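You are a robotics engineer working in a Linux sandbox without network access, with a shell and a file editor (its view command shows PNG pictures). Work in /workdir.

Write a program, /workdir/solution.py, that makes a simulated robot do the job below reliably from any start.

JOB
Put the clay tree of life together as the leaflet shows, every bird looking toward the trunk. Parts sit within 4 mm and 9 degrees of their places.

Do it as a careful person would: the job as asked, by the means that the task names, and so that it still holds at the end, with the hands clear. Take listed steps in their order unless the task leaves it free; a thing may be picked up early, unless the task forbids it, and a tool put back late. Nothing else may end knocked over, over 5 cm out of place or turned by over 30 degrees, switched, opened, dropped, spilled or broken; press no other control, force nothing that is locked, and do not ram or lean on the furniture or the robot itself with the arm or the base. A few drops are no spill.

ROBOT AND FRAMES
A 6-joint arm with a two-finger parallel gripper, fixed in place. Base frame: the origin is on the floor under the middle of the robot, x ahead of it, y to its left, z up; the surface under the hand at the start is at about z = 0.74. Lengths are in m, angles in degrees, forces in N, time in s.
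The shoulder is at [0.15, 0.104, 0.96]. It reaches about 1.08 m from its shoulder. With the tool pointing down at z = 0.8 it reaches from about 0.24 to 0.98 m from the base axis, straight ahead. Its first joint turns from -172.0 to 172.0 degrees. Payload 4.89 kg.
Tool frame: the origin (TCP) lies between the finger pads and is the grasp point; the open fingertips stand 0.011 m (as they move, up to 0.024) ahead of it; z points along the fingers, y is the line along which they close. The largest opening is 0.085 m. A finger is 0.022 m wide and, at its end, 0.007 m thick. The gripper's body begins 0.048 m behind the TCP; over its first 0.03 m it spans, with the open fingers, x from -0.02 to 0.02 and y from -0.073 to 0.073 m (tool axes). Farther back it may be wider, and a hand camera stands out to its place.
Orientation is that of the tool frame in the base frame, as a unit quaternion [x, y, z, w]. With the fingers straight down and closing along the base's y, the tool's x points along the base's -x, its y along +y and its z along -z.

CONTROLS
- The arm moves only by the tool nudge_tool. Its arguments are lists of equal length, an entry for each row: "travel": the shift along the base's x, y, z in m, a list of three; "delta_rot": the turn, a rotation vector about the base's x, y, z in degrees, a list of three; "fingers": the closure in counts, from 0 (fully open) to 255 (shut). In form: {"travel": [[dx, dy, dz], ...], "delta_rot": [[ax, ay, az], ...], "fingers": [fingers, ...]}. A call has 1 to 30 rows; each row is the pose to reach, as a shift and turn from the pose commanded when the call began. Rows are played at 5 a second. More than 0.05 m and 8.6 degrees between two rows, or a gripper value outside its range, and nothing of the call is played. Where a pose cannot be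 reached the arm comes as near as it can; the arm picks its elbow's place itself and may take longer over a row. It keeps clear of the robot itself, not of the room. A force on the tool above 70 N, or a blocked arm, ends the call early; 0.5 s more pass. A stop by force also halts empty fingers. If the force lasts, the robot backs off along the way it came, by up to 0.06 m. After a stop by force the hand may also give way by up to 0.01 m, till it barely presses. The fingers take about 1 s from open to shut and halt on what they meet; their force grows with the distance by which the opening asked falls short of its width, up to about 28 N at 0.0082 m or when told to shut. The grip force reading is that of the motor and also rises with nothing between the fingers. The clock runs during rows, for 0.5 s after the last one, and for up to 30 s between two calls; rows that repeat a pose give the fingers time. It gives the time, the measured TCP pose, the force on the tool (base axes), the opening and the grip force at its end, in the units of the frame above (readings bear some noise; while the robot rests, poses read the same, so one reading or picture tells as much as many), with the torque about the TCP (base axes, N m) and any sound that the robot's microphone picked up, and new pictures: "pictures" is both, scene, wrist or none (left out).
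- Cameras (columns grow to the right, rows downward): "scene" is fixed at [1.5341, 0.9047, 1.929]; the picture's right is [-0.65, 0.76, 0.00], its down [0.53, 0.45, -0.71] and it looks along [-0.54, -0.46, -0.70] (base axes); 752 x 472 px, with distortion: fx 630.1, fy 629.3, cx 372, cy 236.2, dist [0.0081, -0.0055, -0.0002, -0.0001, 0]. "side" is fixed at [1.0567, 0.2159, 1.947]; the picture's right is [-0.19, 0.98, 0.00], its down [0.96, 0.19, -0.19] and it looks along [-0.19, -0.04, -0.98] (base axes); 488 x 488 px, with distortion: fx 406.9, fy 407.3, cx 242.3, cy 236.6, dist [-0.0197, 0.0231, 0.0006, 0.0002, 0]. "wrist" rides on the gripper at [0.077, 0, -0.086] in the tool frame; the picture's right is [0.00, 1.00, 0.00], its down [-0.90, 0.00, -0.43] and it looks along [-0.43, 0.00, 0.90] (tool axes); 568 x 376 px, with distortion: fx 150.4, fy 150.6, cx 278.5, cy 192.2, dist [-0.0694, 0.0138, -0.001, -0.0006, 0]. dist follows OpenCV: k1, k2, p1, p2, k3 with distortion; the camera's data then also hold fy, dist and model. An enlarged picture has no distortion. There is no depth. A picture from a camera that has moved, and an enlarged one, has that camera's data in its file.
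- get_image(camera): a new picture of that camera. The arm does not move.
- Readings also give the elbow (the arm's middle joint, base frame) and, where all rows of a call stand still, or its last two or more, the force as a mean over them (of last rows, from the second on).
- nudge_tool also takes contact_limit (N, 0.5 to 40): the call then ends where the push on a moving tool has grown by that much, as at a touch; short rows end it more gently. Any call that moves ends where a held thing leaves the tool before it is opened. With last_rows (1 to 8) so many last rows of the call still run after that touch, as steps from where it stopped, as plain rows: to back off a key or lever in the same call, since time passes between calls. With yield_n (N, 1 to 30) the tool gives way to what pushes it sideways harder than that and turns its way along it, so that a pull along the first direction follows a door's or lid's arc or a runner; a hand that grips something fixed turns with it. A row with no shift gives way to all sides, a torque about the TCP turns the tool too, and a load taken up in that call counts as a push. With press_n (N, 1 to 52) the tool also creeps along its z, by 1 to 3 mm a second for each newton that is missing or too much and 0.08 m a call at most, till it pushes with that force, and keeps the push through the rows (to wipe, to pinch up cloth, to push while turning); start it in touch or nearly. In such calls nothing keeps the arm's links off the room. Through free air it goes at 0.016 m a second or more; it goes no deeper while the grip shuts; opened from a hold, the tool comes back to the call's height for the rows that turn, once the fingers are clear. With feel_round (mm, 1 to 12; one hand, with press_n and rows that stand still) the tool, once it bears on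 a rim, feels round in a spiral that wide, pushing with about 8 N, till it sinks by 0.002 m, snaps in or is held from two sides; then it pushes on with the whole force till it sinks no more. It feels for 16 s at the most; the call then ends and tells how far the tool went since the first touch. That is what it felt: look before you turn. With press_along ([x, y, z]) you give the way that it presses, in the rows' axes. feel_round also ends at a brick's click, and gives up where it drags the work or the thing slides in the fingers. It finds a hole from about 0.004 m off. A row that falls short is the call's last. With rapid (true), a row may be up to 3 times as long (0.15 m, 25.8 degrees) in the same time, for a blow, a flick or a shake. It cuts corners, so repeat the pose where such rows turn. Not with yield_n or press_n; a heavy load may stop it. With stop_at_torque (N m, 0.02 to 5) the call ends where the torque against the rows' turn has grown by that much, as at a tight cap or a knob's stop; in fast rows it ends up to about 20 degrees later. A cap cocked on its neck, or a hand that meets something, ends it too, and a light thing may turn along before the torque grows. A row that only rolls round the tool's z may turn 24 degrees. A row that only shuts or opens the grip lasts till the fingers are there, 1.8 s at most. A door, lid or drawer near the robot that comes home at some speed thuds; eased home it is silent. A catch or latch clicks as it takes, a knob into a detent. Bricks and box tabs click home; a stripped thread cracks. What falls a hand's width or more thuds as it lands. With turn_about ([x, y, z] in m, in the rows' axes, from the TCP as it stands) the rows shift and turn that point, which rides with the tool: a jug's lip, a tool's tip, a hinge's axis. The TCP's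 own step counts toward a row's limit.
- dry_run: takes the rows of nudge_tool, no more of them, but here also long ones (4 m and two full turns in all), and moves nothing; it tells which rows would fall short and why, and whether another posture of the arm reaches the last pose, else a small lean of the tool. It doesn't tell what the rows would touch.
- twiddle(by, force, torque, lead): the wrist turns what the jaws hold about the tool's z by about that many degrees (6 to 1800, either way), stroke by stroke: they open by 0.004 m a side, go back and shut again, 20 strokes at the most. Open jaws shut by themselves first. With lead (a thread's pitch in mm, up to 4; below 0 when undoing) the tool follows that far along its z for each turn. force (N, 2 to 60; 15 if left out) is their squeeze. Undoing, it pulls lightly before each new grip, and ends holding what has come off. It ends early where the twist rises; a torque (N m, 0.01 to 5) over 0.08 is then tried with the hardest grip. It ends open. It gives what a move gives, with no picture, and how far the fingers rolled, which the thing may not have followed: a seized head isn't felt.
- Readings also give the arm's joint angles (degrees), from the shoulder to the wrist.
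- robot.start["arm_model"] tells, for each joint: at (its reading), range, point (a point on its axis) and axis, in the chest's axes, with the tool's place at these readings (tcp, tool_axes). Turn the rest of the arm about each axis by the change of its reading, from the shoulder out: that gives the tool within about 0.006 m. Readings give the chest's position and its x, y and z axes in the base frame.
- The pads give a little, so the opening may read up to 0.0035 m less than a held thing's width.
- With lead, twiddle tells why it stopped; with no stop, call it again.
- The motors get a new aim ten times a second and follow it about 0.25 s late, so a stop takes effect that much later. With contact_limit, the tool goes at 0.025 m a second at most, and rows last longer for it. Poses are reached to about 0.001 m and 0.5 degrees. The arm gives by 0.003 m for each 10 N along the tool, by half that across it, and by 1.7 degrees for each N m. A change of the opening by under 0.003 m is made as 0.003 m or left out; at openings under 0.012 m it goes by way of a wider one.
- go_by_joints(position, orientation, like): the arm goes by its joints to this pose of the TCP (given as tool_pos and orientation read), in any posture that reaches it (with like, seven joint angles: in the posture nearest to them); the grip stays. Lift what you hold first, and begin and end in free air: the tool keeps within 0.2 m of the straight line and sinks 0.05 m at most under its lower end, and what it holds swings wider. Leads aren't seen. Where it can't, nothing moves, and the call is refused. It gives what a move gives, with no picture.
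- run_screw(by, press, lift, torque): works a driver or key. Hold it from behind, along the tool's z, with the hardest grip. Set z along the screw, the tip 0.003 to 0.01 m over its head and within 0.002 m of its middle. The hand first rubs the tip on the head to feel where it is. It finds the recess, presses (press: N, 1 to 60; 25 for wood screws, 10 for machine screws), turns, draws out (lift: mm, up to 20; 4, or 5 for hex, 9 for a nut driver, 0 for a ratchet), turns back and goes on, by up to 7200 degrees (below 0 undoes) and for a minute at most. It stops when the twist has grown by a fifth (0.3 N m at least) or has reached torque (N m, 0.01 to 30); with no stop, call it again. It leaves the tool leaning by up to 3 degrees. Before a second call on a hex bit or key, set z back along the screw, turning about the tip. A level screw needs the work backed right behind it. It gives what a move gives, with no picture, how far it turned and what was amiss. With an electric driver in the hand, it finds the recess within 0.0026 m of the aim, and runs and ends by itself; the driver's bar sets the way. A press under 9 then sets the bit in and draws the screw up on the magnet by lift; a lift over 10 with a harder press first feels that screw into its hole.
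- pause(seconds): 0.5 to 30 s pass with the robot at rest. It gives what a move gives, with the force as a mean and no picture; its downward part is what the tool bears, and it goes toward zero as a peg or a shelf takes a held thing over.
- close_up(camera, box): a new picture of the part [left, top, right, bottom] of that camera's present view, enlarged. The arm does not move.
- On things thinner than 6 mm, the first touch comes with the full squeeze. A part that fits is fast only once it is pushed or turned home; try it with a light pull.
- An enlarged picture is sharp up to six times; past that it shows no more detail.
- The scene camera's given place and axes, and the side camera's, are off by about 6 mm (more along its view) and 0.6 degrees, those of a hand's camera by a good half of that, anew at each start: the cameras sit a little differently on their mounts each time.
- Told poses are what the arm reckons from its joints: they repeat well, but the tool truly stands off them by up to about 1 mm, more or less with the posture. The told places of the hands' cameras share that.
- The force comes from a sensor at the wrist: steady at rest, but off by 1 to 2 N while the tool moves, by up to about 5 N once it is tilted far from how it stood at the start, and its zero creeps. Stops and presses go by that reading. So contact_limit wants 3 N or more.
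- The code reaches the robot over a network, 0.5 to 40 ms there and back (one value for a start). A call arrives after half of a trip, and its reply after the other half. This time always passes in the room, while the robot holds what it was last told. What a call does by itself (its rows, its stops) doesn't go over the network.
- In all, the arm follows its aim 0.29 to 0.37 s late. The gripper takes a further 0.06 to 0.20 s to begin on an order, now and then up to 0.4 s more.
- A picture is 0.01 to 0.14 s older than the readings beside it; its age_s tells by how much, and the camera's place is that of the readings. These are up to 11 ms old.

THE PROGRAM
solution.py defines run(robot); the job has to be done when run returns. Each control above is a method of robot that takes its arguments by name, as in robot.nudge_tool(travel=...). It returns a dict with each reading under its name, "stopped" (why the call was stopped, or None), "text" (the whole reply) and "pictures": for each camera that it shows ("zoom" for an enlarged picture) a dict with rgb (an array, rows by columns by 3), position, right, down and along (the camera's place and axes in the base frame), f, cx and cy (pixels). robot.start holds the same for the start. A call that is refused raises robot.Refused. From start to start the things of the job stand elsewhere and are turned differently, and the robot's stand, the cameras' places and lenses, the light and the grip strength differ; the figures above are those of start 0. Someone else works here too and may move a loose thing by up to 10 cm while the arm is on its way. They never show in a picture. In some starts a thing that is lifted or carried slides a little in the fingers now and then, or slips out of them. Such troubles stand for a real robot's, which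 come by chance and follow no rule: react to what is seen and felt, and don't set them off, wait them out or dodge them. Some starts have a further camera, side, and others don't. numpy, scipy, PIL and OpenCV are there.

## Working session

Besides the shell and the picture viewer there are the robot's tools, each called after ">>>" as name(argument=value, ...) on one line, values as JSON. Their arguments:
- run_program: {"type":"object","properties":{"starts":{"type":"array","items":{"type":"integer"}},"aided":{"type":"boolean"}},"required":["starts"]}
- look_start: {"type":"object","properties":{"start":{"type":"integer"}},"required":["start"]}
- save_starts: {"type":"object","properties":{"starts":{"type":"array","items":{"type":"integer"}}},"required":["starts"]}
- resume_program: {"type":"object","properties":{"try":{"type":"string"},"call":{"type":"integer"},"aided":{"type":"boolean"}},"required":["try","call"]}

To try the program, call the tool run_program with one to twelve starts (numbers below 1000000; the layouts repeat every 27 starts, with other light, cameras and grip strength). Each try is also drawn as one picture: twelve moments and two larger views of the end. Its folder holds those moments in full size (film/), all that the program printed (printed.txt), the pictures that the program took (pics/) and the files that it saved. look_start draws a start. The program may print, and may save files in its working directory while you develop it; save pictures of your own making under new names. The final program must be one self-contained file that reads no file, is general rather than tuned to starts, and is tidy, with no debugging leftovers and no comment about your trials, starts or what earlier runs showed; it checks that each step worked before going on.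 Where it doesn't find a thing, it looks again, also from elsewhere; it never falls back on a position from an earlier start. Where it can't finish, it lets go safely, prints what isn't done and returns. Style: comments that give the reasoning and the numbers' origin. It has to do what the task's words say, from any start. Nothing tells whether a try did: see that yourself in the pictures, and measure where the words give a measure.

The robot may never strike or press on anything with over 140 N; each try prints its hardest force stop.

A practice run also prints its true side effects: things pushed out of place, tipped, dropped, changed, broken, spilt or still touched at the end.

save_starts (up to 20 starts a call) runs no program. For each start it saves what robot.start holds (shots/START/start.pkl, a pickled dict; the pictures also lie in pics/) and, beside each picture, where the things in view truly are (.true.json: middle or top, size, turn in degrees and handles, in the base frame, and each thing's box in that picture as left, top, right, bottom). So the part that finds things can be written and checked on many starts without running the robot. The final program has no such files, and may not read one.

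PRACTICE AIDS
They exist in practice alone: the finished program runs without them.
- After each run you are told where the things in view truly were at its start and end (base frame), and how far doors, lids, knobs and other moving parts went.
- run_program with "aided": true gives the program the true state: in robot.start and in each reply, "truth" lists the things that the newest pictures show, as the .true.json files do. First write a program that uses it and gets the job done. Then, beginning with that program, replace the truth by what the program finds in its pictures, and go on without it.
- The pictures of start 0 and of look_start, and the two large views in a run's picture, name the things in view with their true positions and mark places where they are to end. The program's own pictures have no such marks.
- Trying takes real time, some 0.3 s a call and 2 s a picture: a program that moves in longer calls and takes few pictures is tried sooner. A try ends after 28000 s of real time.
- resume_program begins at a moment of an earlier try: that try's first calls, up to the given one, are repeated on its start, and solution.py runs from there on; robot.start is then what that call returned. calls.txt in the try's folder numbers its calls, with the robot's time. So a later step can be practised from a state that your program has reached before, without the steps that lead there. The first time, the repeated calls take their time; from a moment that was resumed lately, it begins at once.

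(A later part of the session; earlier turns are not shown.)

```bash
cd /workdir; ls; ls dev runs shots; wc -l dev/*.py; cat dev/p1_geom.py
```

```text
dev
mont.py
pics
runs
shots
show_true.py
solution.py
start0
dev:
base0.py
base1.py
boards.pkl
colours0.py
devlib.py
ex1.py
ex2.py
ex3.py
ex4.py
foot1.pkl
ik_test.py
m1.py
m2.py
m3.py
m4.py
m5.py
measure.py
p1_geom.py
p2_shapes.py
p3_vision.py
shapes1.pkl
shapes2.pkl
sheet.py

runs:
002_start0
003_start0
004_start1
005_start1
006_start0
006_start10
006_start11
006_start12
006_start13
006_start2
006_start3
006_start4
006_start8
006_start9

shots:
0
1
10
11
12
13
2
3
4
5
6
7
8
9
   49 dev/base0.py
   41 dev/base1.py
   10 dev/colours0.py
    3 dev/devlib.py
   17 dev/ex1.py
   28 dev/ex2.py
   47 dev/ex3.py
   34 dev/ex4.py
    9 dev/ik_test.py
   12 dev/m1.py
   26 dev/m2.py
   67 dev/m3.py
   13 dev/m4.py
   52 dev/m5.py
  113 dev/measure.py
  190 dev/p1_geom.py
   93 dev/p2_shapes.py
  259 dev/p3_vision.py
   20 dev/sheet.py
 1083 total
import itertools

import cv2
import numpy as np
from scipy.spatial import cKDTree
from scipy.spatial.transform import Rotation

MM = 0.001
X, Y, Z = np.eye(3)


# ---------------------------------------------------------------------------
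# Poses: 4x4 matrices, in metres and degrees
# ---------------------------------------------------------------------------

def unit(v):
    return v / np.maximum(np.linalg.norm(v, axis=-1, keepdims=True), 1e-12)


def pose(place=(0, 0, 0), axes=np.eye(3)):
    out = np.eye(4)
    out[:3, :3], out[:3, 3] = axes, place
    return out


def rotation(vector):
    """The matrix of a rotation vector given in degrees."""
    return cv2.Rodrigues(np.radians(np.asarray(vector, float)))[0]


def turn(axis, degrees):
    return pose(axes=rotation(np.asarray(axis) * degrees))


def rotation_vector(matrix):
    return Rotation.from_matrix(matrix[:3, :3]).as_rotvec(degrees=True)


def inverse(t):
    return pose(-t[:3, :3].T @ t[:3, 3], t[:3, :3].T)


def apply(t, points):
    return np.asarray(points) @ t[:3, :3].T + t[:3, 3]


def shifted(t, by):
    return pose(t[:3, 3] + by, t[:3, :3])


def angle(a, b):
    return np.degrees(np.arccos(np.clip(np.dot(unit(a), unit(b)), -1, 1)))


def apart(a, b):
    """Distance and angle between two poses."""
    cosine = (np.sum(a[:3, :3] * b[:3, :3]) - 1) / 2
    return np.linalg.norm(a[:3, 3] - b[:3, 3]), np.degrees(np.arccos(np.clip(cosine, -1, 1)))


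def heading(v):
    return np.degrees(np.arctan2(v[1], v[0]))


def wrap(degrees):
    return (degrees + 180) % 360 - 180


def swing(a, b):
    """The smallest rotation (vector, degrees) that takes direction a to b."""
    return unit(np.cross(a, b)) * angle(a, b)


# ---------------------------------------------------------------------------
# Shapes: unions of simple convex solids, which rays can be cast at
# ---------------------------------------------------------------------------
# A solid is (form, colour, middle, half axes as columns, taper), given in mm.
# In its own unit coordinates u, a ball is |u| <= 1; a rod (round) and a block
# (square) span |u_z| <= 1 and have the half widths 1 + taper * u_z.

BALL, ROD, BLOCK = range(3)


def ball(colour, middle, radii, pitch=0, yaw=0):
    axes = rotation(Z * yaw) @ rotation(Y * pitch) * radii
    return [(BALL, colour, np.array(middle, float), axes, (0, 0))]


def rod(colour, start, end, r0, r1):
    start, end = np.array(start, float), np.array(end, float)
    along = unit(end - start)
    across = unit(np.cross(along, X if abs(along[1]) > 0.9 else Y))
    r = (r0 + r1) / 2
    axes = np.c_[across * r, np.cross(along, across) * r, (end - start) / 2]
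    return [(ROD, colour, (start + end) / 2, axes, ((r1 - r) / r,) * 2)]


def lathe(colour, profile, x=0):
    """Upright rods through the (radius, height) points of a profile."""
    return [solid for (r0, z0), (r1, z1) in zip(profile, profile[1:]) if z1 > z0
            for solid in rod(colour, (x, 0, z0), (x, 0, z1), r0, r1)]


def drum(colour, r, height, bevel):
    return lathe(colour, [(r - bevel, 0), (r, bevel), (r, height - bevel), (r - bevel, height)])


def band(colour, r, z0, z1):
    return lathe(colour, [(r, z0), (r, z1)])


def block(colour, low, high, narrowing=0):
    low, high = np.array(low, float), np.array(high, float)
    half = (high - low) / 2 - np.array([1, 1, 0]) * narrowing / 2
    return [(BLOCK, colour, (low + high) / 2, np.diag(half), tuple(-narrowing / 2 / half[:2]))]


def tenon(colour, x, z, length, width, height, bevel=1):
    a, b, shoulder = length / 2, width / 2, z + height - 2 * bevel
    return (block(colour, (x - a, -b, z - 1), (x + a, b, shoulder))
            + block(colour, (x - a, -b, shoulder), (x + a, b, z + height), bevel))


class Shape:
    def __init__(self, solids):
        form, colour, middle, axes, taper = zip(*solids)
        self.form = np.array(form)
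        self.colour = np.array([COLOUR_NAMES.index(c) for c in colour] + [-1])
        self.middle, self.axes = np.array(middle) * MM, np.array(axes) * MM
        self.taper = np.array(taper, float)
        self.to_unit = np.linalg.inv(self.axes)
        half = np.linalg.norm(self.axes, axis=1)
        wide = half[:, :2] * (1 + abs(self.taper))
        self.reach = np.choose(self.form, [half.max(1), np.hypot(wide[:, 0], half[:, 2]),
                                           np.hypot(np.hypot(*wide.T), half[:, 2])])
        self.points = self.surface(max(2 * MM, half.max() / 25))
        self.low, self.high = self.points.min(0), self.points.max(0)
        self.centre = (self.low + self.high) / 2
        self.radius = np.linalg.norm(self.points - self.centre, axis=1).max()

    def surface(self, spacing):
        """Points on the solids' skins, about `spacing` apart."""
        points = []
        for form, middle, axes, taper in zip(self.form, self.middle, self.axes, self.taper):
            steps = [np.linspace(-1, 1, 2 * int(h / spacing) + 3) for h in np.linalg.norm(axes, axis=0)]
            u = np.stack(np.meshgrid(*steps), -1).reshape(-1, 3)
            u = u[abs(u).max(1) > 0.999]
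            if form == BALL:
                u = unit(u)
            elif form == ROD:
                u[:, :2] = unit(u[:, :2]) * abs(u[:, :2]).max(1, keepdims=True)
            u[:, :2] *= 1 + taper * u[:, 2:]
            points.append(u @ axes.T + middle)
        points = np.vstack(points)
        return points[np.unique(np.round(points / spacing * 1.5), axis=0, return_index=True)[1]]

    def cast(self, place, origin, rays):
        """Depth (inf for a miss) and colour (-1) at which unit rays meet the shape at `place`."""
        rays = rays @ place[:3, :3]
        offset = apply(inverse(place), origin) - self.middle
        # Only pairs of a ray and a solid whose bounding ball it meets are worked out.
        ray, solid = np.nonzero((offset ** 2).sum(1) - (rays @ offset.T) ** 2 < self.reach ** 2)
        ox, oy, oz = np.einsum('qij,qj->qi', self.to_unit, offset)[solid].T
        dx, dy, dz = np.einsum('nij,nj->ni', self.to_unit[solid], rays[ray]).T + 1e-9
        form, (kx, ky) = self.form[solid], self.taper[solid].T
        near = np.minimum((-1 - oz) / dz, (1 - oz) / dz)
        far = np.maximum((-1 - oz) / dz, (1 - oz) / dz)
        square = np.where(form == BALL, 1, -kx ** 2)
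        a = dx ** 2 + dy ** 2 + square * dz ** 2
        b = ox * dx + oy * dy + (square * oz - kx) * dz
        c = ox ** 2 + oy ** 2 + (square * oz - 2 * kx) * oz - 1
        disc = b * b - a * c
        root = np.sqrt(np.maximum(disc, 0))
        enter, leave = (-b - root) / a, (-b + root) / a
        # A ray steeper than a cone's side stays inside it on the wide end.
        enter = np.where((a < 0) & (kx * dz < 0), -np.inf, enter)
        leave = np.where((a < 0) & (kx * dz > 0), np.inf, np.where(disc < 0, -np.inf, leave))
        flat = form == BLOCK
        enter[flat], leave[flat] = -np.inf, np.inf
        for o, d, k in ((ox, dx, kx), (-ox, -dx, kx), (oy, dy, ky), (-oy, -dy, ky)):
            rate = (d - k * dz)[flat]
            t = (1 + k * oz - o)[flat] / rate
            enter[flat] = np.maximum(enter[flat], np.where(rate < 0, t, -np.inf))
            leave[flat] = np.minimum(leave[flat], np.where(rate > 0, t, np.inf))
        near, far = np.maximum(near, enter), np.minimum(far, leave)
        hits = np.nonzero((near < far) & (near > 0))[0]
        hits = hits[np.argsort(-near[hits])]  # the nearest hit of a ray is written last
        depth, first = np.full(len(rays), np.inf), np.full(len(rays), -1)
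        depth[ray[hits]], first[ray[hits]] = near[hits], solid[hits]
        return depth, self.colour[first]
```

```bash
cd /workdir; cat dev/colours0.py; cat dev/p2_shapes.py; cat dev/p3_vision.py
```

```text
# hue, half width; saturation from, to; value (board = 1) from, to
COLOURS = {
    'blue': (226, 14, 0.35, 1, 0.15, 2), 'pink': (328, 14, 0.3, 1, 0.3, 2), 'orange': (22, 9, 0.55, 1, 0.4, 2),
    'yellow': (48, 10, 0.5, 1, 0.3, 2), 'teal': (186, 14, 0.35, 1, 0.15, 2), 'red': (357, 9, 0.45, 1, 0.3, 2),
    'purple': (268, 14, 0.3, 1, 0.3, 2), 'stem': (110, 16, 0.3, 1, 0.1, 2), 'bough': (140, 16, 0.3, 1, 0.1, 2),
    'leaf': (92, 16, 0.35, 1, 0.2, 2), 'clay': (21, 8, 0.33, 0.7, 0.3, 2), 'wax': (48, 16, 0.12, 0.38, 0.5, 2),
    'white': (0, 180, 0, 0.16, 0.7, 2), 'steel': (0, 180, 0, 0.18, 0.35, 1.1), 'hole': (186, 25, 0.3, 1, 0, 0.45),
    'wood': (29, 8, 0.3, 0.75, 0.3, 2), 'board': (0, 180, 0, 0.1, 0.5, 1.2), 'black': (0, 180, 0, 0.3, 0, 0.6),
}
COLOUR_NAMES = list(COLOURS)


# ---------------------------------------------------------------------------
# The kit. Sizes (mm) were measured on enlarged pictures from several sides.
# A part's origin is the middle of its underside; x is the long way of its
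# socket and tenon, which for a bird is the way it looks.
# ---------------------------------------------------------------------------

def circle(radius, count):
    """(x, y, degrees) of evenly spaced places."""
    return [(radius * np.cos(np.radians(a)), radius * np.sin(np.radians(a)), a)
            for a in np.arange(count) * 360 / count]


def foot_solids():
    solids = lathe('clay', [(70, 0), (70, 22), (17.4, 42)]) + tenon('clay', 0, 42, 18, 12, 17)
    for x, y, a in circle(49.2, 12):
        solids += ball('stem', (x, y, 30), (11.7, 5.7, 2.5), yaw=a)
    return solids


def trunk_solids(colour, height):
    solids = drum(colour, 17, height, 0.9) + tenon('clay', 0, height, 18, 12, 17)
    solids += band('white', 17.15, 5, 8) + band('white', 17.15, height - 8, height - 5)
    for x, y, a in circle(16.5, 8):
        solids += ball('yellow', (x, y, height / 2), (1.2, 2.7, 2.7), yaw=a)
    return solids


def bough_solids(stations):
    solids = drum('bough', 18, 30, 0.9) + band('yellow', 18.15, 12, 18) + tenon('clay', 0, 30, 18, 12, 17)
    arm = [(16, 15), (34, 10.1), (stations[-1] - 17.5, 10.1), (stations[-1], 14)]
    for side in (-1, 1):
        for (x0, z0), (x1, z1) in zip(arm, arm[1:]):
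            solids += rod('bough', (side * x0, 0, z0), (side * x1, 0, z1), 6.4, 6.4)
        for number, x in enumerate(stations):
            solids += lathe('white', [(6, 12), (11.7, 20.5), (12, 24)], side * x)
            solids += (tenon('steel', side * x, 24, 8, 4, 12) if number < 2
                       else lathe('steel', [(3, 24), (3, 34), (2, 36)], side * x))
            for y in (-6, 6):
                solids += ball('leaf', (side * (x - 20), y, 11), (9.2, 1.8, 4), pitch=-side * 25)
    return solids


def bird_solids(colour, wing):
    return (drum('stem', 9, 15, 1) + ball(colour, (0, 0, 23), (13.8, 8.45, 8.95))
            + ball(colour, (10.5, 0, 34), (5.95,) * 3) + rod('orange', (15, 0, 34), (21.6, 0, 34), 2.2, 0.2)
            + ball(colour, (-14, 0, 28.8), (10.1, 4.45, 2.3), pitch=44)
            + ball(wing, (-2, -7.4, 24), (8.45, 1.75, 4.5), pitch=20)
            + ball(wing, (-2, 7.4, 24), (8.45, 1.75, 4.5), pitch=20))


def flower_solids(colour):
    solids = drum('stem', 9, 15, 1) + ball('yellow', (0, 0, 29), (7, 5.5, 7))
    for x, z, _ in circle(10.7, 8):
        solids += ball(colour, (x, 0, 29 + z), (5.6, 4.15, 5.6))
    return solids


def cup_solids():
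    # The holes for the candle and for the pin are drawn as dark spots.
    return (drum('teal', 14, 30, 0.7) + band('white', 14.15, 20, 24)
            + band('hole', 7.4, 29, 30.03) + band('hole', 3.4, -0.03, 1))


def sun_solids():
    solids = drum('yellow', 16, 21.7, 1) + rod('yellow', (0, -4, 44), (0, 4, 44), 23, 23)
    for side in (-1, 1):
        solids += rod('yellow', (0, 4 * side, 44), (0, 7.1 * side, 44), 23, 19.7)
    for x, z, a in circle(1, 12):
        if not 210 < a < 330:
            solids += rod('orange', (23 * x, 0, 44 + 23 * z), (32 * x, 0, 44 + 32 * z), 4, 1)
    return solids


def candle_solids():
    return lathe('wax', [(7, 0), (7, 60), (2.8, 66.2)])


SHAPES = {
    'foot': Shape(foot_solids()),
    'short trunk': Shape(trunk_solids('red', 45)),
    'tall trunk': Shape(trunk_solids('purple', 62)),
    'long bough': Shape(bough_solids((48, 92, 135))),
    'short bough': Shape(bough_solids((46, 90))),
    'blue bird': Shape(bird_solids('blue', 'yellow')),
    'white bird': Shape(bird_solids('white', 'teal')),
    'pink flower': Shape(flower_solids('pink')),
    'orange flower': Shape(flower_solids('orange')),
    'cup': Shape(cup_solids()),
    'sun': Shape(sun_solids()),
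    'candle': Shape(candle_solids()),
}


# ---------------------------------------------------------------------------
# Pictures
# ---------------------------------------------------------------------------

def likeness(hsv, colour):
    """How well pixels (hue, saturation, value) match a named colour, 0 to 1."""
    hue, spread, s_low, s_high, v_low, v_high = np.moveaxis(COLOUR_TABLE[colour], -1, 0)
    h, s, v = np.moveaxis(hsv, -1, 0)
    miss = ((np.maximum(abs(wrap(h - hue)) - spread, 0) / 4) ** 2
            + (np.maximum(np.maximum(s_low - s, s - s_high), 0) / 0.05) ** 2
            + (np.maximum(np.maximum(v_low - v, v - v_high), 0) / 0.1) ** 2)
    return np.exp(-miss / 2)


class View:
    """A picture without distortion, with the camera's pose (x right, y down, z along)."""

    def __init__(self, picture, hand=None, opening=0.0):
        self.rgb = picture['rgb']
        self.f, self.centre = picture['f'], np.array([picture['cx'], picture['cy']])
        if 'dist' in picture:
            lens = lambda fy: np.array([[self.f, 0, picture['cx']], [0, fy, picture['cy']], [0, 0, 1]])
            self.rgb = cv2.undistort(self.rgb, lens(picture['fy']), np.array(picture['dist']), None, lens(self.f))
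        axes = Rotation.from_matrix(np.c_[picture['right'], picture['down'], picture['along']]).as_matrix()
        self.told = pose(picture['position'], axes)
        self.camera = self.told
        self.size = np.array(self.rgb.shape[1::-1])
        self.grey = np.full(3, 160, np.float32)  # the board's colour in this picture
        self.hand, self.opening = hand, opening

    @property
    def eye(self):
        return self.camera[:3, 3]

    def project(self, points):
        local = apply(inverse(self.camera), points)
        return self.f * local[..., :2] / np.maximum(local[..., 2:], 1e-3) + self.centre

    def rays(self, pixels):
        flat = (np.reshape(pixels, (-1, 2)) - self.centre) / self.f
        return unit(np.c_[flat, np.ones(len(flat))]) @ self.camera[:3, :3].T

    def inside(self, pixels, border=0):
        return np.all((pixels >= border) & (pixels <= self.size - 1 - border), -1)

    def pixel_size(self, point):
        return apply(inverse(self.camera), point)[..., 2] / self.f

    def sample(self, pixels):
        """Colours at a 2D array of pixels, as multiples of the board's grey."""
        colours = cv2.remap(self.rgb, pixels.astype(np.float32), None, cv2.INTER_LINEAR,
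                            borderMode=cv2.BORDER_REPLICATE)
        return colours / self.grey

    def covered(self, rays, depth, others):
        """Which rays meet one of the other (shape, pose) pairs before `depth`."""
        hidden = np.zeros(len(rays), bool)
        for shape, place in others:
            offset = apply(place, shape.centre) - self.eye
            near = offset @ offset - (rays @ offset) ** 2 < shape.radius ** 2
            if near.any():
                hidden[near] |= shape.cast(place, self.eye, rays[near])[0] < depth[near]
        return hidden


def to_hsv(colours):
    return cv2.cvtColor(colours.astype(np.float32), cv2.COLOR_RGB2HSV)


def pixel_grid(low, high, step):
    return np.stack(np.meshgrid(np.arange(low[0], high[0], step), np.arange(low[1], high[1], step)), -1)


# ---------------------------------------------------------------------------
# Fitting a shape's pose to the edges in pictures
# ---------------------------------------------------------------------------

RING = np.array([(np.cos(a), np.sin(a)) for a in np.arange(12) * np.pi / 6 + 0.2])


def outline(view, shape, place, others, cells=90):
    """Where a view should show borders between colours: pixels, normals, the colours
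    on the near and on the far side, and the points on the shape."""
    def cast(pixels):
        return shape.cast(place, view.eye, view.rays(pixels))

    box = view.project(apply(place, shape.points[::5]))
    low, high = np.maximum(box.min(0) - 8, 2), np.minimum(box.max(0) + 8, view.size - 2)
    if np.any(high - low < 8):
        return None
    step = max(np.sqrt(np.prod(high - low)) / cells, 1.0)
    grid = pixel_grid(low, high, step)
    colour = cast(grid)[1].reshape(grid.shape[:2])
    across, down = colour[:, :-1] != colour[:, 1:], colour[:-1] != colour[1:]
    a, b = np.r_[grid[:, :-1][across], grid[:-1][down]], np.r_[grid[:, 1:][across], grid[1:][down]]
    first = np.r_[colour[:, :-1][across], colour[:-1][down]]
    if len(a) < 8:
        return None
    some = np.unique(np.linspace(0, len(a) - 1, 600).astype(int))
    a, b, first = a[some], b[some], first[some]
    for _ in range(4):
        middle = (a + b) / 2
        same = (cast(middle)[1] == first)[:, None]
        a, b = np.where(same, middle, a), np.where(same, b, middle)
    (depth_a, colour_a), (depth_b, colour_b) = cast(a), cast(b)
    a_near = depth_a < depth_b
    near, far = np.where(a_near, colour_a, colour_b), np.where(a_near, colour_b, colour_a)
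    pixels, depth = (a + b) / 2, np.minimum(depth_a, depth_b)
    # A ring of rays gives the border's normal and weeds out corners and slivers.
    around = cast(pixels[:, None] + RING * np.clip(step, 1.5, 2.5))[1].reshape(len(pixels), -1)
    is_near, is_far = around == near[:, None], around == far[:, None]
    normals = (is_far * 1.0 - is_near) @ RING
    keep = (np.linalg.norm(normals, axis=1) > 6.8) & ((is_near | is_far).all(1))
    normals = unit(normals)
    for side in (-3, 3):
        keep &= ~view.covered(view.rays(pixels + side * normals), depth + MM, others)
    if keep.sum() < 8:
        return None
    points = view.eye + view.rays(pixels) * depth[:, None]
    return pixels[keep], normals[keep], near[keep], far[keep], points[keep]


def find_edges(view, pixels, normals, near, far, span):
    """Along each normal, the offset (pixels) and quality of the step from the near
    colour to the far one. A colour of -1 stands for any background."""
    step = max(0.5, span / 16)
    side = max(int(round(2.0 / step)), 1)
    along = np.arange(-span - 2 * side * step, span + 2.01 * side * step, step)
    line = pixels[:, None] + normals[:, None] * along[:, None]
    tangent = normals[:, None, ::-1] * (1, -1)
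    colours = sum(view.sample(line + k * tangent) for k in (-1, 0, 1)) / 3
    hsv = to_hsv(colours)
    like_near = likeness(hsv, near[:, None])
    tinted = COLOUR_TABLE[near, 1] < 180
    like_far = np.where(far[:, None] >= 0, likeness(hsv, far[:, None]), 1 - 0.7 * like_near * tinted[:, None])
    # Changes of tint count double: shadows change only the brightness.
    colours = 2 * colours - colours.mean(2, keepdims=True)
    colours = cv2.GaussianBlur(colours, (0, 1), 0.7 / step)
    slope = np.linalg.norm(np.gradient(colours, step, axis=1), axis=2)
    fits = (0.08 + np.roll(like_near, side, 1)) * (0.08 + np.roll(like_far, -side, 1))
    peak = (slope >= np.roll(slope, 1, 1)) & (slope > np.roll(slope, -1, 1)) & (abs(along) <= span)
    quality = peak * fits * slope / (slope + 0.05) * (slope > 0.015) * view.inside(line, 1)
    best = np.clip(np.argmax(quality / (1 + (along / span) ** 2), 1), 1, len(along) - 2)
    rows = np.arange(len(best))
    before, at, after = (slope[rows, best + k] for k in (-1, 0, 1))
    fine = np.clip((after - before) / np.maximum(2 * (2 * at - before - after), 1e-9), -0.5, 0.5)
    return along[best] + fine * step, quality[rows, best]


class Edges:
    """Edges found in one view. Each spans a plane with the eye, in which its point of the
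    shape has to lie: so the pose follows from distances between points and planes."""

    def __init__(self, view, shape, place, others, span):
        self.view, self.count = view, 0
        found = outline(view, shape, place, others)
        if found is None:
            return
        pixels, normals, near, far, points = found
        self.pixel = np.maximum(view.pixel_size(points), 1e-5)
        span = float(np.clip(span / np.median(self.pixel), 2.5, 40))
        offset, self.quality = find_edges(view, pixels, normals, near, far, span)
        seen = pixels + normals * offset[:, None]
        self.planes = unit(np.cross(view.rays(seen), view.rays(seen + normals[:, ::-1] * (1, -1))))
        self.local = apply(inverse(place), points)
        self.span, self.count = span * self.pixel, len(pixels)

    def misses(self, place):
        points = apply(place, self.local)
        return points, ((points - self.view.eye) * self.planes).sum(1)

    def weights(self, miss, tight):
        """Tukey weights. An edge is good to half a pixel or 0.15 mm, and as errors run
        along whole borders a view counts as no more than 40 separate edges."""
        noise = np.maximum(0.5 * self.pixel, 0.15 * MM)
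        cut = np.maximum(self.span * tight, 3 * noise)
        robust = np.maximum(1 - (miss / cut) ** 2, 0) ** 2
        return robust * np.minimum(self.quality / 0.5, 1) / noise ** 2 * min(1, 40 / self.count)

    def agreeing(self, place):
        close = abs(self.misses(place)[1]) < np.maximum(1.2 * self.pixel, 0.4 * MM)
        return np.sum(close & (self.quality > 0.12))


def moved(place, step):
    """A pose after a shift (m) and a turn about its own origin (radians), in base axes."""
    return pose(place[:3, 3] + step[:3], rotation(np.degrees(step[3:])) @ place[:3, :3])


def difference(a, b):
    return np.r_[a[:3, 3] - b[:3, 3], np.radians(rotation_vector(a[:3, :3] @ b[:3, :3].T))]


def trust(shift, tilt, axes=np.eye(3)):
    """The information matrix of a belief good to `shift` (mm) along, and `tilt` (degrees)
    about, the given axes."""
    frame = np.kron(np.eye(2), axes[:3, :3])
    spread = np.r_[np.ones(3) * shift * MM, np.radians(np.ones(3) * tilt)]
    return frame @ np.diag(spread ** -2) @ frame.T


class Fit:
    def __init__(self, place, info, agreement, count):
        self.place, self.info, self.agreement, self.count = place, info, agreement, count


def fit(shape, place, views, others=(), spans=(4, 2, 1), prior=None, info=None):
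    """Refines a pose, searching ever closer (spans, mm) round the outline. `prior` and
    `info` hold what is known beforehand. `agreement` is the share of edges that match."""
    prior = place if prior is None else prior
    info = trust(20, 15) if info is None else info
    found, total = [], info
    for span in spans:
        found = [Edges(v, shape, place, list(others) + hand_shapes(v), span * MM) for v in views]
        found = [e for e in found if e.count]
        for tight in (1.5, 1.0, 0.6, 0.4, 0.3):
            total, pull = info.copy(), info @ difference(prior, place)
            for edges in found:
                points, miss = edges.misses(place)
                rows = np.c_[edges.planes, np.cross(points - place[:3, 3], edges.planes)]
                weighted = rows.T * edges.weights(miss, tight)
                total += weighted @ rows
                pull -= weighted @ miss
            place = moved(place, np.linalg.solve(total, pull))
    count = sum(e.count for e in found)
    return Fit(place, total, sum(e.agreeing(place) for e in found) / max(count, 1), count)


def calibrate(shape, place, views, correction):
    """Fits one thing and the error of the hand camera's mount to many views of that thing.
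    The mount is told to about 4 mm and 0.4 degrees, which serves as the prior."""
    for span in (6, 4, 2, 1):
        for view in views:
            view.camera = view.told @ correction
        found = [Edges(v, shape, place, hand_shapes(v), span * MM) for v in views]
        found = [e for e in found if e.count]
        seen = [e.planes @ e.view.camera[:3, :3] for e in found]
        for tight in (1.5, 1.0, 0.6, 0.4, 0.3):
            total = np.zeros((12, 12))
            total[:6, :6], total[6:, 6:] = trust(50, (0.1, 0.1, 20)), trust(4, 0.4)
            error = np.r_[0, 0, 0, np.radians(swing(place[:3, 2], Z)), difference(np.eye(4), correction)]
            pull = total @ error
            for edges, planes in zip(found, seen):
                view = edges.view
                view.camera = view.told @ correction
                edges.planes = planes @ view.camera[:3, :3].T
                points, miss = edges.misses(place)
                rows = np.c_[edges.planes, np.cross(points - place[:3, 3], edges.planes), -planes,
                             -np.cross(points - view.eye, edges.planes) @ view.camera[:3, :3]]
                weighted = rows.T * edges.weights(miss, tight)
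                total += weighted @ rows
                pull -= weighted @ miss
            step = np.linalg.solve(total, pull)
            place, correction = moved(place, step[:6]), correction @ moved(np.eye(4), step[6:])
    for view in views:
        view.camera = view.told @ correction
    return place, correction
```

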